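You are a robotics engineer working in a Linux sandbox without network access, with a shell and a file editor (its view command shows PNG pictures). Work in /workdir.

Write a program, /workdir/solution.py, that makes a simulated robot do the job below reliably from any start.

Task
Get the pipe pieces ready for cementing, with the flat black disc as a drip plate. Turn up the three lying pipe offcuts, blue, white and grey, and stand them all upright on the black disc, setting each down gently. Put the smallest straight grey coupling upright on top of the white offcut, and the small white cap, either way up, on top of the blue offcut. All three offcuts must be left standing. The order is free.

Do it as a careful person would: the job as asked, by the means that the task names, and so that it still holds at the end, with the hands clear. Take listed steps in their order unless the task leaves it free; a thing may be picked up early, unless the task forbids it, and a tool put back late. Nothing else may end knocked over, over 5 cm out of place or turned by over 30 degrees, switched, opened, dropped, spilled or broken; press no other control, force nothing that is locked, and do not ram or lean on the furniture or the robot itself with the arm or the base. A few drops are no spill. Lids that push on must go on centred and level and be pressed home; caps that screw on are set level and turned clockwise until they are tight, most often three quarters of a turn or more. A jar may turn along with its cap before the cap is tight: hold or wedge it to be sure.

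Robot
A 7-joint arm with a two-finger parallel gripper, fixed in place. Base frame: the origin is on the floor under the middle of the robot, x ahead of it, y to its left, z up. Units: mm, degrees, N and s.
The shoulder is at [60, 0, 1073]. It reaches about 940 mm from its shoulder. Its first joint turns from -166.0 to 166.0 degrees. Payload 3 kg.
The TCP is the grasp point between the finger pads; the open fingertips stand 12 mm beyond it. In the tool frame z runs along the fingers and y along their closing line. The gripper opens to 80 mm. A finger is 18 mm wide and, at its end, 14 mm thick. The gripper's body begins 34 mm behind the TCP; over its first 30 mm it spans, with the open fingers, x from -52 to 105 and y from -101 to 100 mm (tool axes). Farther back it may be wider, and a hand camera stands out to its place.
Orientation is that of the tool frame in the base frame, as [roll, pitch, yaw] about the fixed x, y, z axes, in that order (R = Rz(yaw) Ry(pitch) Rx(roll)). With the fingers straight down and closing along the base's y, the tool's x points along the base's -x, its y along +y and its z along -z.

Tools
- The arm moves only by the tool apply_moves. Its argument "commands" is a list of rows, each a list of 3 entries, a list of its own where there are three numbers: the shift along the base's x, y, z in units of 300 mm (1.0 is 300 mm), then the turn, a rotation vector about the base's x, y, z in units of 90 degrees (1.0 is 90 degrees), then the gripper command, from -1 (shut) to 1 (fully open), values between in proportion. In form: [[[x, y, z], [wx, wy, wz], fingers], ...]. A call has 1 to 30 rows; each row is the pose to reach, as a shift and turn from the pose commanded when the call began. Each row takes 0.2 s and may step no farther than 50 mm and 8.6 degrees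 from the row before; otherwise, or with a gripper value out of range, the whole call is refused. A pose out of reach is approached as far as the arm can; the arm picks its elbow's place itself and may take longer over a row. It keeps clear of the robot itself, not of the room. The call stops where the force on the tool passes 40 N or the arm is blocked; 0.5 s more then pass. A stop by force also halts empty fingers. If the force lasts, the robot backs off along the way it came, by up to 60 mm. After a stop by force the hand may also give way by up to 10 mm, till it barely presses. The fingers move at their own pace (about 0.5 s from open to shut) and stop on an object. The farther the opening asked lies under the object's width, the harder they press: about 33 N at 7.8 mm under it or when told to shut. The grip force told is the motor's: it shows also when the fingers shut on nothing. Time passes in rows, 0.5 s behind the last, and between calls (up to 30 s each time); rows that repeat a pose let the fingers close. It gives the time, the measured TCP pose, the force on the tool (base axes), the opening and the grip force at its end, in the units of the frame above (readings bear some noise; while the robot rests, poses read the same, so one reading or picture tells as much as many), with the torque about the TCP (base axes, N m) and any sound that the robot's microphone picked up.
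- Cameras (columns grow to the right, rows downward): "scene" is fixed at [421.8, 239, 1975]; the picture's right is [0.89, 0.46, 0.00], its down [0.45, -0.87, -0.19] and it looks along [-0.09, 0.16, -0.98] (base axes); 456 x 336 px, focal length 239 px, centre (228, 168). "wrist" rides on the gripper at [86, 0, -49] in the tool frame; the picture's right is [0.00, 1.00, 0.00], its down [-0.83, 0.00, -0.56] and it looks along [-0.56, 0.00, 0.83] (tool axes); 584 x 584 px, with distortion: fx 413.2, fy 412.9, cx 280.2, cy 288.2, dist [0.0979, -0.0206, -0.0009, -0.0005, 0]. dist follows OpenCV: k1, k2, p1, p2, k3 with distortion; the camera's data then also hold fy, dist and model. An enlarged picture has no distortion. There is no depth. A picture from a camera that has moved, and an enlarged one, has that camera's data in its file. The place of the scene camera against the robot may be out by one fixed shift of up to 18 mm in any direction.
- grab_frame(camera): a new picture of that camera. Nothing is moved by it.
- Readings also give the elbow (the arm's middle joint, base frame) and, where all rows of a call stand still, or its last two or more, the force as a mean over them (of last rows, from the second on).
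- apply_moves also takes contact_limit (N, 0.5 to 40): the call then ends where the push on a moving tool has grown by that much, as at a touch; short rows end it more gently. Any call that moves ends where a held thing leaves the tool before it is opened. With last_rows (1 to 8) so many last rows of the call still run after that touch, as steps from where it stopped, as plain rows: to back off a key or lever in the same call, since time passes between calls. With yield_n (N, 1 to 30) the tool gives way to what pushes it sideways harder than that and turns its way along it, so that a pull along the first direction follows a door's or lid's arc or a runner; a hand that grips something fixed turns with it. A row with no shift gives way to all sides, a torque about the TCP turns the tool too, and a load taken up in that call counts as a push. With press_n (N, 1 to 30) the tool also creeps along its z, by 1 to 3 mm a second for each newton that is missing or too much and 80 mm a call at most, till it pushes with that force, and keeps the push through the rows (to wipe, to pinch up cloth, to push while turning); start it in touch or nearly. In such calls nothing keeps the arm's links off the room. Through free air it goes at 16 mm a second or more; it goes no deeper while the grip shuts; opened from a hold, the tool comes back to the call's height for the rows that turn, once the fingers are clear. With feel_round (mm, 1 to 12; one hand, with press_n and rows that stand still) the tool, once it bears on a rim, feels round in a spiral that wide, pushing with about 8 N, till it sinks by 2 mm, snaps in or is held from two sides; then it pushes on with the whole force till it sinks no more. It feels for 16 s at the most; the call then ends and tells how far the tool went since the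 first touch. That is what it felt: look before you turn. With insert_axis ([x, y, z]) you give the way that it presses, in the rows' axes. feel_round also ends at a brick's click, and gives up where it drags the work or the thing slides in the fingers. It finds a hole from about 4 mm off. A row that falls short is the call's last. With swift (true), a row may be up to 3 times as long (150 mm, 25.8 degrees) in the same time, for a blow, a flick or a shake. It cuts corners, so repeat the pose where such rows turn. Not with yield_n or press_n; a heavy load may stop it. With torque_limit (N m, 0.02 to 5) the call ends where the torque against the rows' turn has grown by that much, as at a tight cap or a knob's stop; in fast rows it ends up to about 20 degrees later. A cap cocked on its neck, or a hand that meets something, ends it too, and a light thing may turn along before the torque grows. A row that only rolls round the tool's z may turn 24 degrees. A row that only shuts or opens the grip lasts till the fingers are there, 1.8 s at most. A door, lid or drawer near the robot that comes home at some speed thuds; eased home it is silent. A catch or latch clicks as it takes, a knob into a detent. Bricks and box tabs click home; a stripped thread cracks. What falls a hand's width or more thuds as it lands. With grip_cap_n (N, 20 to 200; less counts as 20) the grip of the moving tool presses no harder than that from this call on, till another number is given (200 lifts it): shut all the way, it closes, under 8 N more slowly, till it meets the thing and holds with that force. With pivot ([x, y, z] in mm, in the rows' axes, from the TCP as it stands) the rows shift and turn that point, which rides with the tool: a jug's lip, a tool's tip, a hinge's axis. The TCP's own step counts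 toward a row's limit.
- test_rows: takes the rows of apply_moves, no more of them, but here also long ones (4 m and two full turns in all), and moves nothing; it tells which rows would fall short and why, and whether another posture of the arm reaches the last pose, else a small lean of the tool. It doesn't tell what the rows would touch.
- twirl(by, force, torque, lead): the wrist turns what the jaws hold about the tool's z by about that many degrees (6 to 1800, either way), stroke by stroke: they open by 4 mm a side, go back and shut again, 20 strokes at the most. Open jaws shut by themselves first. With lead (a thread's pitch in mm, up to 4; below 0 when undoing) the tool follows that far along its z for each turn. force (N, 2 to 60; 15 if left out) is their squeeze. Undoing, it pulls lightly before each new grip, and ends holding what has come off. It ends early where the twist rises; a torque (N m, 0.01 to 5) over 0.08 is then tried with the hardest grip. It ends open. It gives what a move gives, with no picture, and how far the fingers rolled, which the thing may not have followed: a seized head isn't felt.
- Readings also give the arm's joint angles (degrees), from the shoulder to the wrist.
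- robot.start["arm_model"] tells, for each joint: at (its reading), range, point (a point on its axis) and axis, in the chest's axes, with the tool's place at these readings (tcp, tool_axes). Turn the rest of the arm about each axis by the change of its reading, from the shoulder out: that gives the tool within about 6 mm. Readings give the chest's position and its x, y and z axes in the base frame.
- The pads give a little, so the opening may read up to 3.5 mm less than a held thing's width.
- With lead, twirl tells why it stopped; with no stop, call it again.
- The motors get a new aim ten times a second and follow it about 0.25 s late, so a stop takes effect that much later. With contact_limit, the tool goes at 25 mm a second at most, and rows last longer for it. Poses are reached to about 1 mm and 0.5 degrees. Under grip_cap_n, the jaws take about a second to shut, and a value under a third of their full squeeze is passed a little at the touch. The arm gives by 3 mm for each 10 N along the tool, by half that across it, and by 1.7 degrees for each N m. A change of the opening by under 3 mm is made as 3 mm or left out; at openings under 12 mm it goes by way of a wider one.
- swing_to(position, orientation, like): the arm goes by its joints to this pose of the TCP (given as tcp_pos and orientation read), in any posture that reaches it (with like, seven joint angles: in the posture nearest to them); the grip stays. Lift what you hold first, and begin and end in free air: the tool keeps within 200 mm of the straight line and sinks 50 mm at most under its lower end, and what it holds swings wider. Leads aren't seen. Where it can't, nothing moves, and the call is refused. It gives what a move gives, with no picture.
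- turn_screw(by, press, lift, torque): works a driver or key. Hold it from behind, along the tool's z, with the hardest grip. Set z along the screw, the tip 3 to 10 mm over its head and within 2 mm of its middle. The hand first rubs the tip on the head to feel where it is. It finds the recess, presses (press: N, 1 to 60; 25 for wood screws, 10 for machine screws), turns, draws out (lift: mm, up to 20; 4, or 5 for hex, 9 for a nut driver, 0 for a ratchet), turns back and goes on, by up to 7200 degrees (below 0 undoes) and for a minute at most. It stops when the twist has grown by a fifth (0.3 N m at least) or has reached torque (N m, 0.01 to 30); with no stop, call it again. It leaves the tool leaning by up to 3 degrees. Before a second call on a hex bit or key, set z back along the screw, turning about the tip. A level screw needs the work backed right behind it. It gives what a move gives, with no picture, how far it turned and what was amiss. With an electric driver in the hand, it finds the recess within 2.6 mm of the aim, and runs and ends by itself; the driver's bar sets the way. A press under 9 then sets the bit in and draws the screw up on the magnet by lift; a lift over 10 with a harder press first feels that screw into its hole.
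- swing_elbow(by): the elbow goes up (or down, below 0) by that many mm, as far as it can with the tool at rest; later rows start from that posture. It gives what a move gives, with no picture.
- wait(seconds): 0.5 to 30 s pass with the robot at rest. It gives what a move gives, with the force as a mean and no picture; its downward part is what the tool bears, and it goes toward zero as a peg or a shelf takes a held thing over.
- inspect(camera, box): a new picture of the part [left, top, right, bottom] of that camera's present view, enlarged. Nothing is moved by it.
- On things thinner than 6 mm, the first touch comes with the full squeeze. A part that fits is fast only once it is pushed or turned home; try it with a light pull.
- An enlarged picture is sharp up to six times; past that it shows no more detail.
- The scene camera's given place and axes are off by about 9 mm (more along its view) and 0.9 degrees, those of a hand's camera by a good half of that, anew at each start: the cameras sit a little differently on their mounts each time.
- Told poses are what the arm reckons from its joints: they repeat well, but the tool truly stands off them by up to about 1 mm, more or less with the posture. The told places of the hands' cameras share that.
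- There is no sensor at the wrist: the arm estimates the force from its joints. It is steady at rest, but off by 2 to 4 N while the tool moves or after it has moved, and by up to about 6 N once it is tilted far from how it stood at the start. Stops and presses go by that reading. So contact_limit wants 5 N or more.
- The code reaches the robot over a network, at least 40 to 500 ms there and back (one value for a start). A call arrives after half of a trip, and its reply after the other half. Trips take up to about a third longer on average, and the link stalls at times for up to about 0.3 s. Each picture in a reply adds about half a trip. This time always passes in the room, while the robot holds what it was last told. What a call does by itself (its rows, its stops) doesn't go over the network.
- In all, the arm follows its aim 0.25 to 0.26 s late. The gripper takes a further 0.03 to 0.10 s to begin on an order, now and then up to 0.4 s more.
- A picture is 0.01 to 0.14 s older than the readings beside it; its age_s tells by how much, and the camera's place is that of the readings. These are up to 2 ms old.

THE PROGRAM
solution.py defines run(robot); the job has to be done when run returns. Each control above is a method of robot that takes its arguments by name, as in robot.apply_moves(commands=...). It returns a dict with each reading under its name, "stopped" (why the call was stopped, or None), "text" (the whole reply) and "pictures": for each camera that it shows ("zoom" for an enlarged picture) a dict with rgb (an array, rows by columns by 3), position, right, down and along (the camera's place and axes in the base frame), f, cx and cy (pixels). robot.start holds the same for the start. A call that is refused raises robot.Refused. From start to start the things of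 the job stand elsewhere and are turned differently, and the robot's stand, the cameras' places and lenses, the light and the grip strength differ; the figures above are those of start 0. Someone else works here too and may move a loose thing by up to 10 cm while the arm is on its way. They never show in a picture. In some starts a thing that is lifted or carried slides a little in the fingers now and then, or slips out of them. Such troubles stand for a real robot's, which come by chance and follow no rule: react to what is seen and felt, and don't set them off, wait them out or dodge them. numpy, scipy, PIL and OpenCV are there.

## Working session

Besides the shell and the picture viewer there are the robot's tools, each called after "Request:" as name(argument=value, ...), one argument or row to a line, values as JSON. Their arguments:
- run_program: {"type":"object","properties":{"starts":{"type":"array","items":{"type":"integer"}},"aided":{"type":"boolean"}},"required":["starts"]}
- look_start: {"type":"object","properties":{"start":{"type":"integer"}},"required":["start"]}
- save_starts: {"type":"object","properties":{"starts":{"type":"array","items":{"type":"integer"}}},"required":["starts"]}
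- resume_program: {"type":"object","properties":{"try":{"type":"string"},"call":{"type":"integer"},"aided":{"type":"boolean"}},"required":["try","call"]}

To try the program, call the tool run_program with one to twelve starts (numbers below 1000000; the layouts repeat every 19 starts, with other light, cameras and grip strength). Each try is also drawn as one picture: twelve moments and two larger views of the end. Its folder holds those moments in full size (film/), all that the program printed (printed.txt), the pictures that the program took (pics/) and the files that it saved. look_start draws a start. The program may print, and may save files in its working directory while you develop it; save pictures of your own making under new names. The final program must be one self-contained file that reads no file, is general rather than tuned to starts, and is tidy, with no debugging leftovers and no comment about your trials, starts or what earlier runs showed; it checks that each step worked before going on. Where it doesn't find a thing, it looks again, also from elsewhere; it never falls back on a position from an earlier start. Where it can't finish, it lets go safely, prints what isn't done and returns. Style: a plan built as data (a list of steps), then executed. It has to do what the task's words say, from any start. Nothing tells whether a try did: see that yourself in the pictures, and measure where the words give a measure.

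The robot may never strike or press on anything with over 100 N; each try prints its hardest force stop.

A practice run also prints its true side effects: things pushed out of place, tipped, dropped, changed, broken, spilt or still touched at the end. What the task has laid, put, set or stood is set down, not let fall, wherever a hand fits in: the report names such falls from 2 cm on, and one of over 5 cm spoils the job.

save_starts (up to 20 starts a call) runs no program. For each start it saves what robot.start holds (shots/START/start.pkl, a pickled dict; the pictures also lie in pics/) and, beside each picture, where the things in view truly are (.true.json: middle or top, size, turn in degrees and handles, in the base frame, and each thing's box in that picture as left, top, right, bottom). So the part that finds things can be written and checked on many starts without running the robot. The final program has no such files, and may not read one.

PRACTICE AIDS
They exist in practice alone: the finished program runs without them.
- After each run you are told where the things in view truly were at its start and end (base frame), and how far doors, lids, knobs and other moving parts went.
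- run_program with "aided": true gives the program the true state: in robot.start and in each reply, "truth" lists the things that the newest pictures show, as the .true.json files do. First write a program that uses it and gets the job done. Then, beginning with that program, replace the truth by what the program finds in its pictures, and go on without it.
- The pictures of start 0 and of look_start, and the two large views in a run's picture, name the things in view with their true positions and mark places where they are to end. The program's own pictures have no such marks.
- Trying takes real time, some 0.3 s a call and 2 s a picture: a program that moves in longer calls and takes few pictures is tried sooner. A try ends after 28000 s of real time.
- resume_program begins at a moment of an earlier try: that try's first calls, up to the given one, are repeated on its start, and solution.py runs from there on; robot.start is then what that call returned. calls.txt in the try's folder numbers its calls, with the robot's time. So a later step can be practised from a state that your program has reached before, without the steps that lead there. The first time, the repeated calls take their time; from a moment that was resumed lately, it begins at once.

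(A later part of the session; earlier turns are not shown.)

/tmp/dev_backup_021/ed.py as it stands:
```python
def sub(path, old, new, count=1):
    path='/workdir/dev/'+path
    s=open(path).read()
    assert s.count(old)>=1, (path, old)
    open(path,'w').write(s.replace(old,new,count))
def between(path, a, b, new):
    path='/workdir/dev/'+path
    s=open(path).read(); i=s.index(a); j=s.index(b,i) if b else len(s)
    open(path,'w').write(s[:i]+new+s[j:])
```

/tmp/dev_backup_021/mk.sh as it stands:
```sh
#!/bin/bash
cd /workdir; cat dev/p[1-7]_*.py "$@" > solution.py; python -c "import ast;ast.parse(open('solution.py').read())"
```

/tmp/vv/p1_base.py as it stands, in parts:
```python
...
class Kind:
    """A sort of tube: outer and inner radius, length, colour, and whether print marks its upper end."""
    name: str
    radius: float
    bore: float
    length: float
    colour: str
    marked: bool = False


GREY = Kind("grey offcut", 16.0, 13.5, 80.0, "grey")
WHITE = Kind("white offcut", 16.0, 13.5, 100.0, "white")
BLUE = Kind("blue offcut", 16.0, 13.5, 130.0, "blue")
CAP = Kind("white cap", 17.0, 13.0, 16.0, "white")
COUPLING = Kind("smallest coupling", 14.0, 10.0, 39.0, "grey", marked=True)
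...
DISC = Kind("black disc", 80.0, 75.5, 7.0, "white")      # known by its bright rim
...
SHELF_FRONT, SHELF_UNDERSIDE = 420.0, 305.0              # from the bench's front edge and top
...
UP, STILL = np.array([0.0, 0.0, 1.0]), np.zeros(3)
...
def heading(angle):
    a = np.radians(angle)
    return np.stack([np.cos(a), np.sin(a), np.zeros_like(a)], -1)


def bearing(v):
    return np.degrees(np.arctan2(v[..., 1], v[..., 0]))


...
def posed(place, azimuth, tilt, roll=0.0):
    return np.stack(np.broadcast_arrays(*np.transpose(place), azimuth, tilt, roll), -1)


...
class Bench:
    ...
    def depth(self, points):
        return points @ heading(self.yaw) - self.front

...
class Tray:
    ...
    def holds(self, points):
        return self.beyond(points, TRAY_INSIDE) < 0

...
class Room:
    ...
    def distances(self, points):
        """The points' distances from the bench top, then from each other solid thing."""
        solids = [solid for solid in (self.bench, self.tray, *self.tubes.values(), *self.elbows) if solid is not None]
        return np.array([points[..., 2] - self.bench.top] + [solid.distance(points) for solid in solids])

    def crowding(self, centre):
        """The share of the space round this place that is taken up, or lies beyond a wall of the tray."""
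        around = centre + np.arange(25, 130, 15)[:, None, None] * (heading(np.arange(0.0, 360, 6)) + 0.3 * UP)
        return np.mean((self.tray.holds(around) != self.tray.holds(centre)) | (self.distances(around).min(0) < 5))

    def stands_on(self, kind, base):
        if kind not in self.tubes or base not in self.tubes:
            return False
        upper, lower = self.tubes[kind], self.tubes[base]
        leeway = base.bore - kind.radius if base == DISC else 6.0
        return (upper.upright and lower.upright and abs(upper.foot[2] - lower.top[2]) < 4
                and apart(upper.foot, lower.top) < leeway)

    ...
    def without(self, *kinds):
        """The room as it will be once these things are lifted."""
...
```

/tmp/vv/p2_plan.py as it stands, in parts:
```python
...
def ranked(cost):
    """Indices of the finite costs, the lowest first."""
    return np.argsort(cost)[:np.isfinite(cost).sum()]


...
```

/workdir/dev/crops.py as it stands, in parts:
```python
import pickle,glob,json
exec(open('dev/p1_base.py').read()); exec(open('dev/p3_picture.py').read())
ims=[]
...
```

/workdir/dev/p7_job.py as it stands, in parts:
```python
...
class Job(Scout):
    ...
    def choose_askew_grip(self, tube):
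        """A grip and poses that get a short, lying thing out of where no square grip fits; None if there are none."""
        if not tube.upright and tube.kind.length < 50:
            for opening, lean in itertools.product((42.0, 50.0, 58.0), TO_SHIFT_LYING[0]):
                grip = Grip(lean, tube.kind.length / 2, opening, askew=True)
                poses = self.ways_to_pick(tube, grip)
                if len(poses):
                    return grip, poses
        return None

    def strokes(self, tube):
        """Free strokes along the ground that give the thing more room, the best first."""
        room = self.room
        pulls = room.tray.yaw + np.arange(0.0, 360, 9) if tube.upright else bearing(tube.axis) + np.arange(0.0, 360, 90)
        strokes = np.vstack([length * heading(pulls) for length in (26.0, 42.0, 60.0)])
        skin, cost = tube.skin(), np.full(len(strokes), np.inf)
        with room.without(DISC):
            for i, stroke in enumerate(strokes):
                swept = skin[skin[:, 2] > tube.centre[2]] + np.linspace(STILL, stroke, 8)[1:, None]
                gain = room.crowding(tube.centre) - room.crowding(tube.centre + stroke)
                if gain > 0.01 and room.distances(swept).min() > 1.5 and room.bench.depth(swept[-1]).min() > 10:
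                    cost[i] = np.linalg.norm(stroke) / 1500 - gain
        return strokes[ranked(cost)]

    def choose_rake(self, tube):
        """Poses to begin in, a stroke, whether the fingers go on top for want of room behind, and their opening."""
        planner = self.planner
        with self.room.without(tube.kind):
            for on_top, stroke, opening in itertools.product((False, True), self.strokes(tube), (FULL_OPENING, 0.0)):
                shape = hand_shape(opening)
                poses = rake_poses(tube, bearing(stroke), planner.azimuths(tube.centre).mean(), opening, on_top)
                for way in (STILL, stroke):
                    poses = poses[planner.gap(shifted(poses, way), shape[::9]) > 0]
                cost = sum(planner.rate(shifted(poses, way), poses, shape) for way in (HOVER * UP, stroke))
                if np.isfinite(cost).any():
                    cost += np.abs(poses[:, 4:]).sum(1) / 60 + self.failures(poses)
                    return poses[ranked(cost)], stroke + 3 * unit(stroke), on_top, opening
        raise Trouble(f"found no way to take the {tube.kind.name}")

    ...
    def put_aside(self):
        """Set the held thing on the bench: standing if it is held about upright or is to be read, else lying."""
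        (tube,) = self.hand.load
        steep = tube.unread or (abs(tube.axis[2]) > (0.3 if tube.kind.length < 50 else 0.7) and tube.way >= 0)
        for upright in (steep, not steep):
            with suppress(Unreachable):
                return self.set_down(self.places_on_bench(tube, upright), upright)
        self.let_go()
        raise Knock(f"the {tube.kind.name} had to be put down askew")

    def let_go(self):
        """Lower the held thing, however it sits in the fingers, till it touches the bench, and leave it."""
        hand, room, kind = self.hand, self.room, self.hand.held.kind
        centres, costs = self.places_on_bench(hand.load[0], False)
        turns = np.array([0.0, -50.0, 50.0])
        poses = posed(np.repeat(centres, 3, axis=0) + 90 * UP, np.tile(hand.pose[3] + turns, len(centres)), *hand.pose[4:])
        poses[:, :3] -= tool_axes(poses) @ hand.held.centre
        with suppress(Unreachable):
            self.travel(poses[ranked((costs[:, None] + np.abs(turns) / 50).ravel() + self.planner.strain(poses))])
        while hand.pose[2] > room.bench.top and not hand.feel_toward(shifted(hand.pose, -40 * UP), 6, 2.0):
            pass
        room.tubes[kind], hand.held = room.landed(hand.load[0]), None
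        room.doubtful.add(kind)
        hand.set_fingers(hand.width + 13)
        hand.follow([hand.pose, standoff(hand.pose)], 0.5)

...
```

```bash
cd /workdir; cat dev/t_reach.py dev/reach.sh dev/fake.py dev/mk.sh dev/ed.py; cat dev/force2.py dev/spy.py
```

```text
"""Coverage of take(): python dev/t_reach.py family first count"""
import sys
fam,a,n=sys.argv[1],int(sys.argv[2]),int(sys.argv[3]); SHOW='-s' in sys.argv; sys.argv=sys.argv[:1]
exec(open('/workdir/dev/fake.py').read().split("if __name__")[0])
exec('def top_view'+open('/workdir/dev/fdraw.py').read().split('def top_view')[1].split('ims=[]')[0])
res=Counter(); fails=[]; t0=time.process_time()
for seed in range(a,a+n):
    F=Fake(seed); job=Job(F,PLAN); r=F.room; rng=F.rng
    kind={'stand':COUPLING,'lie':COUPLING,'white':WHITE,'cap':CAP,'pipe':GREY}[fam]
    if kind in (COUPLING,CAP):
        c=r.tubes[DISC].top; ah=bearing(c-job.planner.arm.shoulder)
        for s in PLAN[:3]: r.tubes[s.thing]=standing(s.thing,c+s.spot[0]*heading(ah)+s.spot[1]*heading(ah+90))
    t=r.tubes[kind]
    while True:
        if fam in ('stand','white'): x=replace(t,centre=t.centre+rng.uniform(40,100)*heading(rng.uniform(0,360)))
        elif fam=='lie': c=t.centre+rng.normal(size=3)*50; x=Tube(kind,np.r_[c[:2],864+13.3],heading(rng.uniform(0,360)),1)
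        else:
            c=r.tubes[DISC].centre+rng.normal(size=3)*70-40*heading(r.bench.yaw); c[2]=r.ground(c)
            x=standing(kind,c) if fam=='cap' else Tube(kind,c+FLAT*16*UP,heading(rng.uniform(0,360)))
        if F.free(x,fam in ('cap','pipe')) and r.tray.holds(x.centre)==r.tray.holds(t.centre): break
    r.tubes[kind]=x; room=job.room; room.bench=replace(r.bench,doubt=10); room.tray=r.tray; room.tubes=dict(r.tubes); room.elbows=r.elbows
    pl=room.bench.along(np.array([room.tray.centre]+[u.centre for u in true_room(seed%19).tubes.values()])); room.span=pl.min(),pl.max()
    log=[]
    def rk(k):
        ch=job.choose_rake(room.tubes[k]); stroke,top=ch[1:3]; log.append(('T' if top else 'R')+('c' if len(ch)>3 and not ch[3] else ''))
        SHOW and print('  rake',ch[0][0][3:].round(),stroke.round(),ch[2:])
        room.tubes[k]=replace(room.tubes[k],centre=room.tubes[k].centre+(stroke-3*unit(stroke))*(.4 if top else 1))
    def pk(k,g,p): log.append(('S' if g.askew else 'P') if k==kind else 'a'); job.took=room.tubes.pop(k); SHOW and print('  pick',k.name,g,p[0].round())
    def aside(): t=job.took; room.tubes[t.kind]=replace(t,centre=job.places_on_bench(t,t.upright)[0][0])
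    job.let_go=aside
    job.rake,job.pick,job.find,job.put_aside=rk,pk,lambda k:None,aside
    try: job.take(kind,next(s for s in PLAN if s.thing==kind))
    except Trouble as e:
        log.append('FAIL'); fails.append(seed); cv2.imwrite(f'/tmp/top{fam}{seed}.png',top_view(r,f'{fam}{seed} '+''.join(log)))
    res[''.join(log)]+=1; SHOW and print(seed,log)
print(fam,len(fails),'of',n,'fail',fails,dict(res),'cpu',round((time.process_time()-t0)/n,1))
cd /workdir; rm -rf /tmp/vv; mkdir /tmp/vv; cp dev/p[1-7]_*.py /tmp/vv
(for f in stand white cap; do SRC=/tmp/vv python dev/t_reach.py $f 0 100; done > /tmp/c0.txt 2>&1 & for f in lie pipe; do SRC=/tmp/vv python dev/t_reach.py $f 0 100; done > /tmp/c1.txt 2>&1; wait); cat /tmp/c0.txt /tmp/c1.txt
"""Offline stand-in: tracked kinematics, ideal vision, my own random moves and drops. python dev/fake.py first count [-v]"""
import pickle,glob,time,sys,json,io,contextlib,os,traceback
os.environ['OMP_NUM_THREADS']='1'; os.environ['OPENBLAS_NUM_THREADS']='1'
SRC=os.environ.get('SRC','/workdir/dev')
for f in sorted(glob.glob(SRC+'/p[1-7]_*.py')): exec(open(f).read())
cv2.setNumThreads(1)
NAMES={(32,100):WHITE,(32,80):GREY,(32,130):BLUE,(34,16):CAP,(28,39):COUPLING,(33,46):MIDDLE_COUPLING,(40,56):LARGE_COUPLING,(150,6):DISC}
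V='-v' in sys.argv
_L=pickle.load(open('/workdir/runs/033_start395/log.pkl','rb'))[12]['room']
def true_room(n):
    T={}
    for t in json.load(open(f'/workdir/shots/{n}/pics/000_scene.true.json'))['things']:
        k='size' in t and NAMES.get((int(t['size'][0]),int(t['size'][2])))
        if k: T[k]=t
    yaw=T[WHITE]['yaw']+90; w=np.r_[T[WHITE]['centre'][:2],860.]
    room=Room(Bench(yaw,w@heading(yaw)-124)); room.tray=Tray(w+110*heading(yaw)+330*heading(yaw+90),yaw+3)
    def loc(u,v,z): return room.tray.centre+u*heading(yaw+3)+v*heading(yaw+93)+z*UP
    room.tubes={MIDDLE_COUPLING:standing(MIDDLE_COUPLING,loc(-91,125,4)),LARGE_COUPLING:standing(LARGE_COUPLING,loc(-26,60,4)),COUPLING:replace(standing(COUPLING,loc(-32,133,4)),way=1)}
    for k in (WHITE,GREY,BLUE): room.tubes[k]=Tube(k,np.array(T[k]['centre']),heading(yaw+90 if False else T[k]['yaw']+90))
    for k in (CAP,DISC): room.tubes[k]=standing(k,np.r_[T[k]['centre'][:2],860.])
    for k,(u,v) in zip(ELBOW_ARMS,((55,-85),(70,15),(-40,-60))):
        room.elbows+=[Tube(k,loc(u,v,4+k.radius)+(k.length/2-k.radius)*heading(yaw+a),heading(yaw+a)) for a in (0,90)]
    return room
class Refused(Exception): pass
class Fake:
    Refused=Refused
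    def __init__(s,seed):
        s.rng=np.random.default_rng(seed); n=seed%19
        m=[k for k in list(range(19))+list(range(100,140)) if k%19==n]; m=m[s.rng.integers(len(m))]
        s.start=pickle.load(open(f'/workdir/shots/{m}/start.pkl','rb')); s.room=true_room(n); s.arm=Arm(s.start)
        s.q=np.array(s.start['joint angles'],float); s.width=80.; s.held=None; s.calls=0; s.ev=[]; s.tests=0; s.minj6=99; s.hits=set()
        s.movee=s.rng.choice([COUPLING,COUPLING,CAP,BLUE,WHITE,GREY,DISC]) if s.rng.random()<0.7 else None
        s.slip=0.02*(s.rng.random()<0.5); s.label=s.rng.uniform(0,360); s.swings=0
    def fk(s,q=None):
        t,R,p,a=s.arm.forward((s.q if q is None else q)[None]); return t[0],R[0],p[0],a[0]
    def step(s,q,pos,R,pull=None):
        tcp,tool,points,axes=s.fk(q); e=np.r_[(pos-tcp)/600,Rotation.from_matrix(R@tool.T).as_rotvec()]
        J=np.c_[np.cross(axes,tcp-points)/600,axes].T; free=np.ones(7); lo,hi=s.arm.range.T
        for _ in range(2):
            Jf=J*free; P=Jf.T@np.linalg.inv(Jf@Jf.T+2e-4*np.eye(6)); dq=P@e
            if pull is not None: dq=dq+pull-P@(J@pull)
            n=q+np.degrees(dq); out=(n<lo)|(n>hi)
            if not out.any(): break
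            free[out]=0
        d=np.degrees(dq); return np.clip(q+d/max(1,np.abs(d).max()/15),lo,hi),np.abs(e).max()
    def reach(s,q,pos,R):
        for i in range(14):
            q,e=s.step(q,pos,R)
            if e<0.008 and i: return q,True
        return q,False
    def reply(s,stopped=None):
        t,R,_,_=s.fk(); s.calls+=1
        if V: print('    ',t.round(),s.job.hand.pose[3:].round() if hasattr(s,'job') else '',s.q.round().astype(int),round(s.width),stopped or '')
        return {'tcp_pos':t,'orientation':Rotation.from_matrix(R).as_euler('xyz',degrees=True),'grip_width':s.width,'joint angles':s.q.copy(),'stopped':stopped}
    def poses(s,commands):
        t,R,_,_=s.fk(); return [(t+300*np.array(r[0]),Rotation.from_rotvec(90*np.array(r[1]),degrees=True).as_matrix()@R) for r in commands]
    def test_rows(s,commands):
        s.tests+=1; q=s.q.copy(); p0,R0=s.fk()[:2]
        for p,R in s.poses(commands):
            w=Rotation.from_matrix(R@R0.T).as_rotvec(); n=int(max(np.linalg.norm(p-p0)/50,np.linalg.norm(w)/.15))+1
            for a in np.arange(1,n+1)/n:
                q,ok=s.reach(q,p0+a*(p-p0),Rotation.from_rotvec(a*w).as_matrix()@R0)
                if not ok: return {'would fall short':1}
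            p0,R0=p,R
        return {}
    def lowest(s,tube): return tube.skin()[:,2].min()+(1-FLAT)*tube.kind.radius*(not tube.upright)
    def support(s,tube):
        z=float(s.room.ground(tube.centre))
        return max([z]+[o.top[2] for k,o in s.room.tubes.items() if k!=DISC and o.upright and apart(o.top,tube.foot)<8])
    def apply_moves(s,commands,contact_limit=None):
        opening=(commands[-1][2]+1)*40
        for p,R in s.poses(commands):
            s.q,ok=s.reach(s.q,p,R); s.minj6=min(s.minj6,s.q[5])
            t,R,pts,ax=s.fk()
            if not ok: break
            links=np.array([pts[5],pts[5]+60*ax[5],pts[5]-60*ax[5],pts[5]-110*ax[4],pts[5]-220*ax[4],pts[3]])
            if s.room.distances(links).min()<50: s.hits.add('link')
            if not contact_limit:
                sh=hand_shape(s.width); d=s.room.distances(t+sh[:,:3]@R.T)
                if d.min()<-2: s.hits.add('hand')
            if contact_limit and s.held:
                h=s.held.in_base(t,R)
                if s.lowest(h)<s.support(h): return s.reply('touch')
            if contact_limit and not s.held and opening==80 and getattr(s,'raking',None):
                if (t+FINGER[:,:3]@R.T)[:,2].min()<0: pass
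            if s.held and not contact_limit and s.slip and s.rng.random()<s.slip/4: s.drop(); return s.reply('lost')
            if s.movee in s.room.tubes and not s.held and np.linalg.norm(s.room.tubes[s.movee].centre-t)<130 and s.calls>20 and not contact_limit and hasattr(s,'surveyed'): s.move()
        t,R,_,_=s.fk()
        if opening<1 and not s.held:
            s.width=0.
            for k,tube in s.room.tubes.items():
                if k!=DISC and tube.distance(t)<3:
                    s.held=tube.in_tool(t,R); s.width=2*k.radius; del s.room.tubes[k]; break
        elif opening>=1:
            s.width=opening
            if s.held:
                h=s.held.in_base(t,R); s.held=None; z=s.support(h)
                if s.lowest(h)-z>20: s.hits.add('fall')
                s.room.tubes[h.kind]=replace(standing(h.kind,np.r_[h.centre[:2],z]),way=int(h.way*np.sign(h.axis[2]))) if h.upright else replace(h,centre=np.r_[h.centre[:2],z+FLAT*h.kind.radius],axis=heading(bearing(h.axis)))
        return s.reply()
    def free(s,t,drop=False):
        r=s.room; sk=t.skin(3.); sk=sk[sk[:,2]>=t.centre[2]]
        if r.bench.depth(t.centre)<t.kind.radius+15 or r.bench.depth(t.centre)>520 or r.tray.distance(sk).min()<0: return False
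        return all((o.kind==DISC or (o.distance(sk).min()>0 and t.distance(o.skin()).min()>0)) and not (DISC in (o.kind,t.kind) and (70-max(t.kind.length/2,t.kind.radius) if drop else 0)<apart(o.centre,t.centre)<85+max(t.kind.length,o.kind.length,34)/2) for o in list(r.tubes.values())+r.elbows if o.kind!=t.kind)
    def move(s):
        k,s.movee=s.movee,None; t=s.room.tubes[k]
        if any(s.room.stands_on(a,k) or s.room.stands_on(k,a) for a in s.room.tubes): return
        tcp,R,_,_=s.fk(); hand=tcp+hand_shape(s.width)[:,:3]@R.T
        for _ in range(30):
            n=replace(t,centre=t.centre+s.rng.uniform(40,100)*heading(s.rng.uniform(0,360)))
            if s.free(n) and s.room.tray.holds(n.centre)==s.room.tray.holds(t.centre) and n.distance(hand).min()>5:
                s.room.tubes[k]=n; s.ev.append('moved '+k.name); V and print('MOVED',k.name,n.centre.round()); return
    def drop(s):
        t,R,_,_=s.fk(); h=s.held.in_base(t,R); k=h.kind; low=h.upright and h.foot[2]<900
        for i in range(300):
            c=h.centre+s.rng.normal(size=3)*((4 if low else 25)+i); c[2]=s.room.ground(c)
            n=replace(standing(k,c),way=int(h.way*(1 if low else s.rng.choice((1,-1))))) if k==CAP or (k==COUPLING and (low or s.rng.random()<.4)) else Tube(k,c+FLAT*k.radius*UP,heading(s.rng.uniform(0,360)),abs(h.way))
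            if s.free(n,True) and n.distance(t+hand_shape(0.)[:,:3]@R.T).min()>0: break
        s.room.tubes[k]=n; s.held=None; s.width=0.; s.slip*=.5; s.ev.append('slip '+k.name); V and print('SLIP',k.name,n.centre.round(),n.axis.round(1))
    def swing_elbow(s,by):
        p,R,_,_=s.fk()
        for _ in range(40):
            tcp,_,pts,ax=s.fk(); J=np.c_[np.cross(ax,tcp-pts)/600,ax].T; n=np.linalg.svd(J)[2][-1]
            g=np.cross(ax[:3],pts[3]-pts[:3])[:,2]@n[:3]
            if abs(g)<45: break
            q,ok=s.reach(np.clip(s.q+2*np.sign(g)*n,*s.arm.range.T),p,R)
            if not ok: break
            s.q=q
        return s.reply()
    def swing_to(s,position,orientation,like):
        if s.held: raise Refused('load')
        q,ok=s.reach(np.array(like),np.array(position),Rotation.from_euler('xyz',orientation,degrees=True).as_matrix())
        if not ok: raise Refused('no posture')
        s.q=q; s.swings+=1; V and print("SWING"); return s.reply()
    def wait(s,seconds): return s.reply()
    def grab_frame(s,camera):
        t,R,_,_=s.fk(); d=dict(s.start['pictures']['wrist']); d.update(right=R[:,1],along=R@CAMERA_LOOK,down=np.cross(R@CAMERA_LOOK,R[:,1])); s.ev_pics=getattr(s,'ev_pics',0)+1
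        return {'pictures':{'wrist':d}}
def share(picture,t,view):
    p,w=outline(t.kind,t.centre[None],t.axis[None],picture.origin); _,wt,seen=(np.ones(1),np.sqrt(np.linalg.norm(picture.project(p+.1*w)-picture.project(p),axis=-1)),sample(view,picture.project(p)))
    return float((wt*seen).sum()/(wt.sum()+1e-9))
def seen_as(t,guess=None):
    if t.upright: return replace(t,axis=UP,way=guess.way if guess is not None else 0)
    f=1 if guess is None or guess.axis@t.axis>0 else -1
    return replace(t,axis=f*t.axis,way=guess.way if guess is not None else 0)
def refit(picture,tube,reach,view):
    t=F.room.tubes.get(tube.kind)
    if t is not None and np.abs(t.centre-tube.centre).max()<reach+3 and abs(t.axis@tube.axis)>.97: return Fit(seen_as(t,tube),.8,.8,share(picture,t,view))
    return Fit(tube,.1,.1,share(picture,tube,view))
def candidates(pictures,kinds,room,hiding=()):
    out=[]
    for p in pictures:
        for k in kinds:
            t=F.room.tubes.get(k)
            if t is not None and np.linalg.norm(t.centre-p.origin)<650:
                view=p.view_past(hiding)
                for wall in F.room.tray.walls_between(p.origin,t.centre): p.cover(view,wall)
                out.append(Fit(seen_as(t),.8,.8,share(p,t,view)))
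    return [f for f in out if f.good]
has_its_colour=lambda *a:True
find_bench=lambda *a:F.room.bench
find_tray=lambda *a:F.room.tray
find_elbows=lambda *a:list(F.room.elbows)
fit_tube=lambda p,t,*a:Fit(t,.8,.8,1.)
solve_mount=lambda s,h:(np.zeros(6),F.room.tubes[CAP].centre,0.)
fit_load=lambda p,h:Fit(h,.8,.8,1.)
def print_side(picture,tube,view):
    t=F.room.tubes[COUPLING]; n=t.normals(1)[int(F.label)]
    return int(t.way*np.sign(t.axis@tube.axis)) if unit(picture.origin-t.centre)@n>.45 else 0
Picture.tones=property(lambda s:np.zeros((584,584,2),np.float32))
_rake=Job.rake
def rake(s,kind):
    t=s.room.tubes[kind]; _,stroke,top,_=s.choose_rake(t); F.ev.append('rake'); _rake(s,kind)
    F.room.tubes[kind]=replace(F.room.tubes[kind],centre=F.room.tubes[kind].centre+(stroke-3*unit(stroke))*(.3 if top else 1))
Job.rake=rake
def _tag(name):
    inner=getattr(Job,name)
    def f(s,*a,**k):
        print('>',name,*[getattr(x,'name',None) or x.thing.name for x in a if isinstance(x,(Kind,Step))]); r=inner(s,*a,**k)
        if name=='choose_grip': print('  GRIP',r and (r[0],r[1][0].round()))
        return r
    setattr(Job,name,f)
if V:
    for _n in ('survey','find','choose_grip','read_way_up','rake','pick','set_down','put_aside','recover'): _tag(_n)
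_sv=Job.survey
def sv(s): _sv(s); F.surveyed=1
Job.survey=sv
_init=Job.__init__
def keep(s,*a): _init(s,*a); F.job=s
Job.__init__=keep
def one(seed):
    global F
    F=Fake(seed); t0=time.process_time(); out=io.StringIO()
    with contextlib.redirect_stdout(sys.stdout if V else out): run(F)
    r=F.room; ok=all(r.stands_on(s.thing,s.base) for s in PLAN) and r.tubes[COUPLING].way==1
    tr=Counter(l.replace('Trying again: ','')[:60] for l in out.getvalue().splitlines() if 'no longer' not in l and 'has moved' not in l)
    print(seed,'OK  ' if ok else 'FAIL',f'calls {F.calls} tests {F.tests} swings {F.swings} minj6 {F.minj6:.0f} cpu {time.process_time()-t0:.0f}',sorted(F.hits),F.ev,dict(tr),flush=True)
if __name__=='__main__':
    a,n=int(sys.argv[1]),int(sys.argv[2])
    for seed in range(a,a+n): one(seed)
#!/bin/bash
cd /workdir; cat dev/p[1-7]_*.py "$@" > solution.py; mkdir -p /tmp/imp; cd /tmp/imp; python -c "import runpy;runpy.run_path('/workdir/solution.py')['run']" && echo built
def sub(path, old, new, count=1):
    path='/workdir/dev/'+path
    s=open(path).read()
    assert s.count(old)>=1, (path, old)
    open(path,'w').write(s.replace(old,new,count))
def between(path, a, b, new):
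    path='/workdir/dev/'+path
    s=open(path).read(); i=s.index(a); j=s.index(b,i) if b else len(s)
    open(path,'w').write(s[:i]+new+s[j:])
# dev only: put the coupling in the tray's corner, to practise drawing it out
PLAN[:]=[]
TARGETS=[(-95,172)]*3
_survey=Job.survey
def survey(s):
    _survey(s); room,hand=s.room,s.hand
    yaw=nearest_turn(room.tray.yaw,room.bench.yaw,180)
    def loc(u,v,z): return room.tray.centre+u*heading(yaw)+v*heading(yaw+90)+z*UP
    u,v=TARGETS[int(abs(hand.robot.start['tcp_pos'][0])*10)%3]
    for first in (True,False):
      for _ in range(5):
        try:
            s.find(COUPLING); t=room.tubes[COUPLING]; g=Grip(-28,11,42)
            if first: s.take(COUPLING); s.put_aside()
            else: s.pick(COUPLING,g,s.ways_to_pick(t,g))
            break
        except Trouble as e: s.recover(e)
    global standoff,release_opening
    keep=standoff,release_opening; standoff=lambda p:shifted(p,60*UP); release_opening=lambda k:37.0
    s.set_down((np.array([loc(-20,v-d,23.5) for d in (0,3,6)]),np.arange(3)*9.),True); standoff,release_opening=keep; s.find(COUPLING)
    c=room.tubes[COUPLING].centre-room.tray.centre; u0,v0=c@heading(yaw),c@heading(yaw+90)
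    hand.set_fingers(20.0); az=nearest_turn(yaw-90,s.planner.azimuths(room.tray.centre).mean())
    at=lambda x: posed(loc(x,v0-5,38),az,-25.)
    say('PUSH',u0,v0,u)
    s.travel(shifted(at(u0+44),HOVER*UP)[None]); say(hand.feel_toward(at(u0+44),8,3)); say(hand.feel_toward(at(-10),8,2.5))
    hand.settle_at(at(26)); hand.set_fingers(80.0); say(hand.feel_toward(at(u+68),8,2.5))
    hand.follow([hand.pose,shifted(hand.pose,5*heading(yaw)),shifted(hand.pose,5*heading(yaw)+70*UP)])
    room.tubes[COUPLING]=replace(room.tubes[COUPLING],centre=loc(u,v0,23.5)); s.find(COUPLING)
    c=room.tubes[COUPLING].centre-room.tray.centre; say('NOW',c@heading(yaw),c@heading(yaw+90))
def once(s):
    try: survey(s)
    except Trouble as e: raise RuntimeError(e)
def work(s):
    once(s); s.take(COUPLING); s.put_aside()
Job.work=work
MOST_MISHAPS=4


# ---- development hook: logs only, the job never sees the truth
import pickle, time, traceback
_NAMES={(32,100):WHITE,(32,80):GREY,(32,130):BLUE,(34,16):CAP,(28,39):COUPLING,(33,46):MIDDLE_COUPLING,(40,56):LARGE_COUPLING,(150,6):DISC}
CALLS=open('moves.txt','w',buffering=1)
def say(*a): print(*a,file=CALLS)
def pk(t): return (t.kind.name,t.centre,t.axis)
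class Spy:
    def __init__(s,robot): s.r=robot; s.start=robot.start; s.Refused=robot.Refused; s.truth={}; s.note(robot.start); s.log=[]; s.tag=[]; s.t=0
    def note(s,r):
        for t in r.get('truth',[]):
            k='size' in t and _NAMES.get((int(t['size'][0]),int(t['size'][2])))
            if k:
                o=s.truth.get(k.name); h=getattr(s,'__dict__').get('job') and s.job.hand.held
                if o and np.linalg.norm(np.array(o['centre'])-t['centre'])>4 and not (h and h.kind==k): say('  TRUTH moved',k.name,o['centre'],'->',t['centre'],t['tilt'])
                s.truth[k.name]=t
            if t['name']=='parts tray':
                o=s.truth.get('tray')
                if o and np.linalg.norm(np.array(o['centre'])-t['centre'])>4: say('  TRUTH moved tray',o['centre'],'->',t['centre'])
                s.truth['tray']=t
    def __getattr__(s,n):
        def f(**k):
            r=getattr(s.r,n)(**k)
            if n=='test_rows':
                if 'would fall short' in r: say('   TEST',r['text'][:300].replace('\n',' '))
                return r
            s.note(r)
            if n=='grab_frame':
                j=s.job; say(f'  PIC {len(s.log)}','/'.join(s.tag))
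                s.log.append(dict(data=r['pictures']['wrist'],last=s.last,truth=dict(s.truth),held=j.hand.held and pk(j.hand.held),tag='/'.join(s.tag),mount=j.hand.mount,
                                  room=dict(tubes=[pk(t) for t in j.room.tubes.values()],doubtful=[k.name for k in j.room.doubtful],bench=j.room.bench.__dict__,tray=j.room.tray and j.room.tray.__dict__,warmth=j.room.warmth),sights=[]))
            else:
                s.last={a:r[a] for a in ('tcp_pos','orientation','grip_width','joint angles')}; s.t=r['time_s']
                if n!='wait': say('    ',r['time_s'],len(k['commands']) if 'commands' in k else n,r['tcp_pos'],r['orientation'],r['force'],r['grip_width'],np.round(r['joint angles']).astype(int).tolist(),r['stopped'] or '',[(a,r[a]) for a in r if a not in ('stopped','text','time_s','tcp_pos','orientation','force','ft_torque','grip_width','grip_force','joint angles','elbow',"joints allow a turn about the tool's z of",'chest position','chest axes','truth','pictures','mean force')] or '')
            return r
        return f
def _tagged(name):
    inner=getattr(Job,name)
    def f(s,*a,**k):
        spy=s.hand.robot; label=name+''.join(' '+x.name for x in a if isinstance(x,Kind))+''.join(' '+x.thing.name for x in a if isinstance(x,Step))
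        spy.tag.append(label); say('>',spy.t,'/'.join(spy.tag))
        try:
            r=inner(s,*a,**k)
            if name=='choose_grip': say('  GRIP',r and (r[0],r[1][0].round()))
            if name in ('read_way_up','find') and a[0]==COUPLING: say('  WAY',s.room.tubes[COUPLING].way,s.room.tubes[COUPLING].axis.round(2),{x:spy.truth.get(COUPLING.name,{}).get(x) for x in ('tilt','yaw')})
            if name=='choose_rake': say('  RAKE',r[0][0].round(),r[1].round(),r[2])
            if name=='calibrate': say('  MOUNT',s.hand.mount.round(2))
            if name=='survey': say('  ROOM',s.room.bench,s.room.tray,{k.name:t.centre.round(1).tolist() for k,t in s.room.tubes.items()},len(s.room.elbows),s.room.span,s.room.warmth)
            return r
        except Trouble as e:
            say('  TROUBLE',e); raise
        finally: spy.tag.pop()
    setattr(Job,name,f)
for _n in ('survey','calibrate','find','choose_grip','read_way_up','rake','choose_rake','pick','set_down','put_aside','recover'): _tagged(_n)
_refit,_fit_load,_solve,_sight,_colour=refit,fit_load,solve_mount,Job.sight,has_its_colour
LAST={}
def refit(*a): LAST['fit']=_refit(*a); LAST['col']=None; return LAST['fit']
def has_its_colour(*a): LAST['col']=bool(_colour(*a)); return LAST['col']
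def _err(tube):
    t=SPY.truth.get(tube.kind.name)
    return '' if t is None else f"err {(tube.centre-t['centre']).round(1)} tilt {np.degrees(np.arccos(np.clip(tube.axis[2],-1,1))):.0f}/{t['tilt']}"
def sight(s,picture,tube,reach,strict=False):
    r=_sight(s,picture,tube,reach,strict); f=LAST['fit']; SPY.log[-1]['sights'].append(pk(f.tube))
    say(f"  SIGHT {tube.kind.name} {'strict' if strict else 'loose'} {'YES' if r else 'no' if r is False else 'unseen'} s={f.support:.2f} e={f.ends:.2f} sh={f.share:.2f} col={LAST['col']} shift={(f.tube.centre-tube.centre).round(1)}",_err(f.tube)); return r
Job.sight=sight
def fit_load(picture,held):
    f=_fit_load(picture,held); b=f.tube.in_base(*picture.hand[:2]); SPY.log[-1]['sights'].append(pk(b))
    say(f"  LOAD {held.kind.name} s={f.support:.2f} change={(f.tube.centre-held.centre).round(1)} {np.degrees(np.arccos(min(1,f.tube.axis@held.axis))):.1f}",_err(b)); return f
_marks=print_side
def print_side(*a):
    r=_marks(*a); say('  MARKS',r); return r
def solve_mount(*a):
    r=_solve(*a); say('  SOLVE',r[0].round(2),r[1].round(1),round(r[2],2)); return r
_run=run
def run(robot):
    global SPY
    SPY=spy=Spy(robot); init=Job.__init__
    def keep(s,*a): spy.job=s; s.hand=Hand(spy); init(s,*a)
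    Job.__init__=keep
    try: _run(spy)
    finally:
        say('END',spy.t); print('robot time',spy.t,'pictures',len(spy.log)); pickle.dump(spy.log,open('log.pkl','wb'))
```

```bash
cd /workdir; cat > /tmp/e1.py <<'EOF'
import sys; sys.path.insert(0,'/workdir/dev')
from ed import *
between('p7_job.py','    def strokes(self, tube):','    def choose_rake','''    def strokes(self, tube):
        """Free strokes along the ground that give the thing more room, the best first."""
        room, skin = self.room, tube.skin()
        first, step = (room.tray.yaw, 9) if tube.upright else (bearing(tube.axis), 30 if tube.kind.short else 90)
        strokes = np.vstack([length * heading(first + np.arange(0.0, 360, step)) for length in (26.0, 42.0, 60.0)])
        brink, cost = min(10.0, room.bench.depth(skin).min() - 5), np.full(len(strokes), np.inf)
        with room.without(DISC):
            for i, stroke in enumerate(strokes):
                swept = skin[skin[:, 2] > tube.centre[2]] + np.linspace(STILL, stroke, 8)[1:, None]
                gain = room.crowding(tube.centre) - room.crowding(tube.centre + stroke)
                if gain > 0.01 and room.distances(swept).min() > 1.5 and room.bench.depth(skin + stroke).min() > brink:
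                    cost[i] = np.linalg.norm(stroke) / 1500 - gain
        return strokes[ranked(cost)]

''')
sub('p1_base.py','''    marked: bool = False

''','''    marked: bool = False

    @property
    def short(self):
        return self.length < 3 * self.radius

''')
sub('p7_job.py','not tube.upright and tube.kind.length < 50','not tube.upright and tube.kind.short')
sub('p7_job.py','0.3 if tube.kind.length < 50 else','0.3 if tube.kind.short else')
between('p1_base.py','    def crowding(self','    def stands_on','''    def crowding(self, centre):
        """The share of the space round this place that is taken up or walled off; more under the shelf."""
        around = centre + np.arange(25, 130, 15)[:, None, None] * (heading(np.arange(0.0, 360, 6)) + 0.3 * UP)
        barred = (self.tray.holds(around) != self.tray.holds(centre)) | (self.distances(around).min(0) < 5)
        return barred.mean() + max(self.bench.depth(centre) - SHELF_FRONT + 150, 0) / 1000

''')
sub('p7_job.py','''        poses = posed(np.repeat(centres, 3, axis=0) + 90 * UP, np.tile(hand.pose[3] + turns, len(centres)), *hand.pose[4:])
''','''        azimuths = np.tile(hand.pose[3] + turns, len(centres))
        poses = posed(np.repeat(centres, len(turns), axis=0) + 90 * UP, azimuths, *hand.pose[4:])
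''')
EOF
python /tmp/e1.py; awk 'length>120{print FILENAME": "FNR}' dev/p[1-7]_*.py; time bash dev/reach.sh
```

```text
stand 3 of 100 fail [18, 33, 60] {'RcP': 4, 'P': 75, 'RP': 11, 'TTcRP': 1, 'FAIL': 3, 'TTRP': 1, 'TcTcRP': 1, 'TRP': 1, 'TcRP': 2, 'TcRRP': 1} cpu 1.5
white 2 of 100 fail [18, 60] {'P': 66, 'RcP': 5, 'RP': 21, 'RRP': 1, 'RTRP': 2, 'RRcP': 1, 'RFAIL': 2, 'RTcP': 1, 'RRRcP': 1} cpu 0.6
cap 7 of 100 fail [15, 18, 48, 75, 78, 80, 96] {'P': 83, 'aP': 6, 'aaaP': 1, 'FAIL': 7, 'aaP': 2, 'RcaP': 1} cpu 1.0
lie 1 of 100 fail [41] {'RTcS': 1, 'S': 41, 'RS': 17, 'P': 8, 'TcRS': 2, 'TcTcS': 1, 'RcS': 8, 'RP': 1, 'TTcS': 1, 'RcTcS': 1, 'RcRS': 1, 'TcRRS': 1, 'TcRRcRcP': 1, 'TcTcTcRcS': 1, 'TRRcP': 1, 'FAIL': 1, 'TcS': 1, 'RcP': 3, 'TRS': 2, 'TRRcS': 1, 'RRcP': 1, 'TTS': 1, 'TcRcS': 1, 'TTcRS': 1, 'TS': 1, 'RRcS': 1} cpu 1.5
pipe 8 of 100 fail [2, 22, 25, 48, 58, 67, 84, 99] {'P': 88, 'RcRcTRRFAIL': 1, 'RP': 1, 'RTcRcRP': 1, 'RcFAIL': 1, 'RRRRTFAIL': 1, 'RRRP': 1, 'RRP': 1, 'FAIL': 2, 'TcRTFAIL': 1, 'RRRFAIL': 1, 'TcRTRRFAIL': 1} cpu 0.5
real	5m5.238s
user	8m29.789s
sys	0m3.444s
```

```bash
cd /workdir; (python dev/fake.py 0 30 > /tmp/f0.txt 2>&1 & python dev/fake.py 30 30 > /tmp/f1.txt 2>&1; wait); cat dev/fsum.py | head -20; python dev/fsum.py /tmp/f0.txt /tmp/f1.txt
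```

```text
import sys,re,ast,collections,numpy as np
L=[l for f in sys.argv[1:] for l in open(f) if re.match(r'\d+ (OK|FAIL)',l)]
g=lambda k:np.array([float(re.search(k+r' (-?\d+)',l).group(1)) for l in L])
print(len(L),'fail',sum('FAIL' in l for l in L),'calls',g('calls').mean().round(),'tests',g('tests').mean().round(),'swings',(g('swings')>0).sum(),'cpu',g('cpu').mean().round(1),g('cpu').max(),'j6<0',(g('minj6')<0).sum(),'link',sum("'link'" in l for l in L),'hand',sum("'hand'" in l and 'rake' not in l for l in L),'fall',sum("'fall'" in l for l in L))
C=collections.Counter()
for l in L:
    for k in ast.literal_eval(l[l.index('{'):]): C[re.sub(r'the (smallest coupling|\w+ offcut|white cap|black disc)','X',k)]+=1
print(dict(C))
for l in L:
    if 'FAIL' in l: print(l[:330].rstrip())
60 fail 1 calls 194.0 tests 32.0 swings 22 cpu 17.0 99.0 j6<0 0 link 0 hand 1 fall 0
{"X is still out of the fingers' reach.": 1, 'found no way to take X.': 1, 'Not done: X is not seen standing on the black ': 1}
26 FAIL calls 374 tests 62 swings 1 minj6 5 cpu 99 ['hand'] ['moved blue offcut', 'slip grey offcut', 'rake', 'rake', 'rake', 'rake', 'rake', 'rake', 'rake', 'rake'] {"the grey offcut is still out of the fingers' reach.": 1, 'found no way to take the grey offcut.': 11, 'Not done: the grey offcut is not seen standing on the black
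```

```bash
cd /workdir; dev/mk.sh dev/spy.py; cp dev/p[1-7]_*.py dev/old/
```

```text
built
```

Request:
run_program(
  starts=[400,401,402,403,404,405],
  aided=true,
)

```text
start 400: the program ran to its end; ended at 362 s after 221 calls; force stops 0; side effects: none; picture: runs/034_start400/film.png
truly, at the start (base frame, mm): pipe offcut middle [438.0, 354.0, 875.0], turned -45.0 degrees; reactor disc middle [617.0, 482.0, 863.0], turned 40.0 degrees; pipe coupling middle [163.0, 729.0, 884.0], turned -136.0 degrees; pipe offcut middle [566.0, 240.0, 875.0], turned -45.0 degrees; pipe offcut middle [668.0, 103.0, 875.0], turned -45.0 degrees; end cap middle [518.0, 403.0, 868.0], turned -21.0 degrees; small parts bin middle [689.0, 619.0, 1230.0], turned -135.0 degrees
truly, at the end (base frame, mm): pipe offcut middle [574.0, 497.0, 917.0], turned -1.0 degrees; reactor disc middle [617.0, 482.0, 863.0], turned 40.0 degrees; pipe coupling middle [574.0, 496.0, 987.0], turned 156.0 degrees; pipe offcut middle [639.0, 500.0, 907.0], turned 26.0 degrees; pipe offcut middle [624.0, 437.0, 932.0], turned 37.0 degrees; end cap middle [625.0, 440.0, 1005.0], turned 29.0 degrees; small parts bin middle [689.0, 619.0, 1230.0], turned -135.0 degrees; thread tape middle [534.0, 774.0, 1182.0], turned 169.0 degrees; small parts bin middle [534.0, 774.0, 1200.0], turned -135.0 degrees
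robot time 361.1 pictures 42

start 401: the program ran to its end; ended at 712 s after 392 calls; force stops 0; side effects: none; picture: runs/034_start401/film.png
truly, at the start (base frame, mm): pipe offcut middle [510.0, -110.0, 875.0], turned -90.0 degrees; reactor disc middle [844.0, -178.0, 863.0], turned -145.0 degrees; pipe coupling middle [581.0, 350.0, 884.0], turned 178.0 degrees; pipe offcut middle [520.0, -280.0, 875.0], turned -90.0 degrees; pipe offcut middle [495.0, -450.0, 875.0], turned -90.0 degrees; end cap middle [436.0, -166.0, 868.0], turned -4.0 degrees
truly, at the end (base frame, mm): pipe offcut middle [830.0, -136.0, 917.0], turned -13.0 degrees; reactor disc middle [844.0, -178.0, 863.0], turned -145.0 degrees; pipe coupling middle [831.0, -138.0, 987.0], turned 22.0 degrees; pipe offcut middle [872.0, -184.0, 907.0], turned -58.0 degrees; pipe offcut middle [813.0, -210.0, 932.0], turned -30.0 degrees; end cap middle [814.0, -209.0, 1005.0], turned -145.0 degrees; cable gland middle [875.0, -100.0, 1219.0], turned 123.0 degrees; small parts bin middle [875.0, -100.0, 1230.0], turned 180.0 degrees; flare nut middle [875.0, -210.0, 1214.0], turned 56.0 degrees; small parts bin middle [875.0, -210.0, 1230.0], turned 180.0 degrees; thread tape middle [875.0, -320.0, 1212.0], turned -64.0 degrees; small parts bin middle [875.0, -320.0, 1230.0], turned 180.0 degrees; small parts bin middle [875.0, 120.0, 1200.0], turned 180.0 degrees; thread tape middle [875.0, 120.0, 1182.0], turned 124.0 degrees; small parts bin middle [875.0, 230.0, 1200.0], turned 180.0 degrees; flare nut middle [875.0, 230.0, 1184.0], turned 160.0 degrees
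Trying again: the white offcut is no longer in the fingers.
Trying again: the white offcut is no longer in the fingers.
Trying again: the white offcut is no longer in the fingers.
Trying again: the white cap is no longer in the fingers.
robot time 711.5 pictures 65

start 402: the program ran to its end; ended at 380 s after 239 calls; force stops 0; side effects: none; picture: runs/034_start402/film.png
truly, at the start (base frame, mm): pipe offcut middle [438.0, 283.0, 875.0], turned -45.0 degrees; reactor disc middle [893.0, 218.0, 863.0], turned -66.0 degrees; pipe coupling middle [163.0, 659.0, 884.0], turned -136.0 degrees; pipe offcut middle [566.0, 170.0, 875.0], turned -45.0 degrees; pipe offcut middle [668.0, 32.0, 875.0], turned -45.0 degrees; end cap middle [480.0, 207.0, 868.0], turned -140.0 degrees; small parts bin middle [767.0, 470.0, 1230.0], turned -135.0 degrees; flare nut middle [767.0, 470.0, 1214.0], turned 101.0 degrees; small parts bin middle [689.0, 548.0, 1230.0], turned -135.0 degrees; cable gland middle [689.0, 548.0, 1219.0], turned 168.0 degrees; small parts bin middle [845.0, 392.0, 1230.0], turned -135.0 degrees; thread tape middle [845.0, 392.0, 1212.0], turned -19.0 degrees
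truly, at the end (base frame, mm): pipe offcut middle [861.0, 250.0, 917.0], turned -28.0 degrees; reactor disc middle [893.0, 218.0, 863.0], turned -66.0 degrees; pipe coupling middle [863.0, 249.0, 987.0], turned 105.0 degrees; pipe offcut middle [920.0, 224.0, 907.0], turned -106.0 degrees; pipe offcut middle [881.0, 177.0, 932.0], turned -18.0 degrees; end cap middle [882.0, 179.0, 1005.0], turned 13.0 degrees; thread tape middle [845.0, 392.0, 1212.0], turned -19.0 degrees; small parts bin middle [845.0, 392.0, 1230.0], turned -135.0 degrees; flare nut middle [767.0, 470.0, 1214.0], turned 101.0 degrees; small parts bin middle [767.0, 470.0, 1230.0], turned -135.0 degrees; cable gland middle [689.0, 548.0, 1219.0], turned 168.0 degrees; small parts bin middle [689.0, 548.0, 1230.0], turned -135.0 degrees
Trying again: the views for the camera's calibration disagree.
robot time 379.5 pictures 48

start 403: the program ran to its end; ended at 477 s after 282 calls; force stops 0; side effects: none; picture: runs/034_start403/film.png
truly, at the start (base frame, mm): pipe offcut middle [403.0, 318.0, 875.0], turned -45.0 degrees; reactor disc middle [677.0, 484.0, 863.0], turned -59.0 degrees; pipe coupling middle [127.0, 694.0, 884.0], turned -136.0 degrees; pipe offcut middle [530.0, 205.0, 875.0], turned -45.0 degrees; pipe offcut middle [633.0, 67.0, 875.0], turned -45.0 degrees; end cap middle [598.0, 112.0, 868.0], turned 135.0 degrees
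truly, at the end (base frame, mm): pipe offcut middle [636.0, 501.0, 917.0], turned -4.0 degrees; reactor disc middle [677.0, 484.0, 863.0], turned -59.0 degrees; pipe coupling middle [634.0, 500.0, 987.0], turned 98.0 degrees; pipe offcut middle [700.0, 501.0, 907.0], turned -7.0 degrees; pipe offcut middle [683.0, 440.0, 932.0], turned 5.0 degrees; end cap middle [683.0, 442.0, 1005.0], turned 41.0 degrees; flare nut middle [732.0, 506.0, 1214.0], turned 101.0 degrees; small parts bin middle [732.0, 506.0, 1230.0], turned -135.0 degrees; cable gland middle [654.0, 583.0, 1219.0], turned 168.0 degrees; small parts bin middle [654.0, 583.0, 1230.0], turned -135.0 degrees; thread tape middle [810.0, 428.0, 1212.0], turned -19.0 degrees; small parts bin middle [810.0, 428.0, 1230.0], turned -135.0 degrees; thread tape middle [499.0, 739.0, 1182.0], turned 169.0 degrees; small parts bin middle [499.0, 739.0, 1200.0], turned -135.0 degrees; pipe elbow middle [347.0, 623.0, 883.0], turned -122.0 degrees; flare nut middle [421.0, 817.0, 1184.0], turned -155.0 degrees
Trying again: the views for the camera's calibration disagree.
robot time 476.2 pictures 51

start 404: the program ran to its end; ended at 296 s after 216 calls; force stops 0; side effects: none; picture: runs/034_start404/film.png
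truly, at the start (base frame, mm): pipe offcut middle [438.0, 283.0, 875.0], turned -45.0 degrees; reactor disc middle [767.0, 320.0, 863.0], turned 17.0 degrees; pipe coupling middle [163.0, 659.0, 884.0], turned -136.0 degrees; pipe offcut middle [566.0, 170.0, 875.0], turned -45.0 degrees; pipe offcut middle [668.0, 32.0, 875.0], turned -45.0 degrees; end cap middle [608.0, 100.0, 868.0], turned 81.0 degrees
truly, at the end (base frame, mm): pipe offcut middle [730.0, 347.0, 917.0], turned -17.0 degrees; reactor disc middle [767.0, 320.0, 863.0], turned 17.0 degrees; pipe coupling middle [731.0, 346.0, 987.0], turned 110.0 degrees; pipe offcut middle [794.0, 332.0, 907.0], turned 9.0 degrees; pipe offcut middle [762.0, 277.0, 932.0], turned 21.0 degrees; end cap middle [762.0, 278.0, 1005.0], turned -13.0 degrees; small parts bin middle [845.0, 392.0, 1230.0], turned -135.0 degrees; flare nut middle [767.0, 470.0, 1214.0], turned 101.0 degrees; small parts bin middle [767.0, 470.0, 1230.0], turned -135.0 degrees; cable gland middle [689.0, 548.0, 1219.0], turned 168.0 degrees; small parts bin middle [689.0, 548.0, 1230.0], turned -135.0 degrees
robot time 295.4 pictures 42

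start 405: the program ran to its end; ended at 394 s after 219 calls; force stops 0; side effects: none; picture: runs/034_start405/film.png
truly, at the start (base frame, mm): pipe offcut middle [474.0, 248.0, 875.0], turned -45.0 degrees; reactor disc middle [691.0, 299.0, 863.0], turned 99.0 degrees; pipe coupling middle [198.0, 623.0, 884.0], turned -136.0 degrees; pipe offcut middle [601.0, 134.0, 875.0], turned -45.0 degrees; pipe offcut middle [704.0, -3.0, 875.0], turned -45.0 degrees; end cap middle [521.0, 76.0, 868.0], turned 74.0 degrees; parts tray middle [318.0, 559.0, 915.0], turned -132.0 degrees; small parts bin middle [725.0, 513.0, 1230.0], turned -135.0 degrees; pipe coupling middle [255.0, 580.0, 892.0], turned -131.0 degrees; small parts bin middle [802.0, 435.0, 1230.0], turned -135.0 degrees
truly, at the end (base frame, mm): pipe offcut middle [655.0, 324.0, 917.0], turned -1.0 degrees; reactor disc middle [691.0, 299.0, 863.0], turned 99.0 degrees; pipe coupling middle [656.0, 323.0, 987.0], turned 130.0 degrees; pipe offcut middle [718.0, 312.0, 907.0], turned 41.0 degrees; pipe offcut middle [688.0, 254.0, 932.0], turned -128.0 degrees; end cap middle [688.0, 256.0, 1005.0], turned 12.0 degrees; small parts bin middle [802.0, 435.0, 1230.0], turned -135.0 degrees; small parts bin middle [880.0, 357.0, 1230.0], turned -135.0 degrees
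robot time 393.6 pictures 41
```

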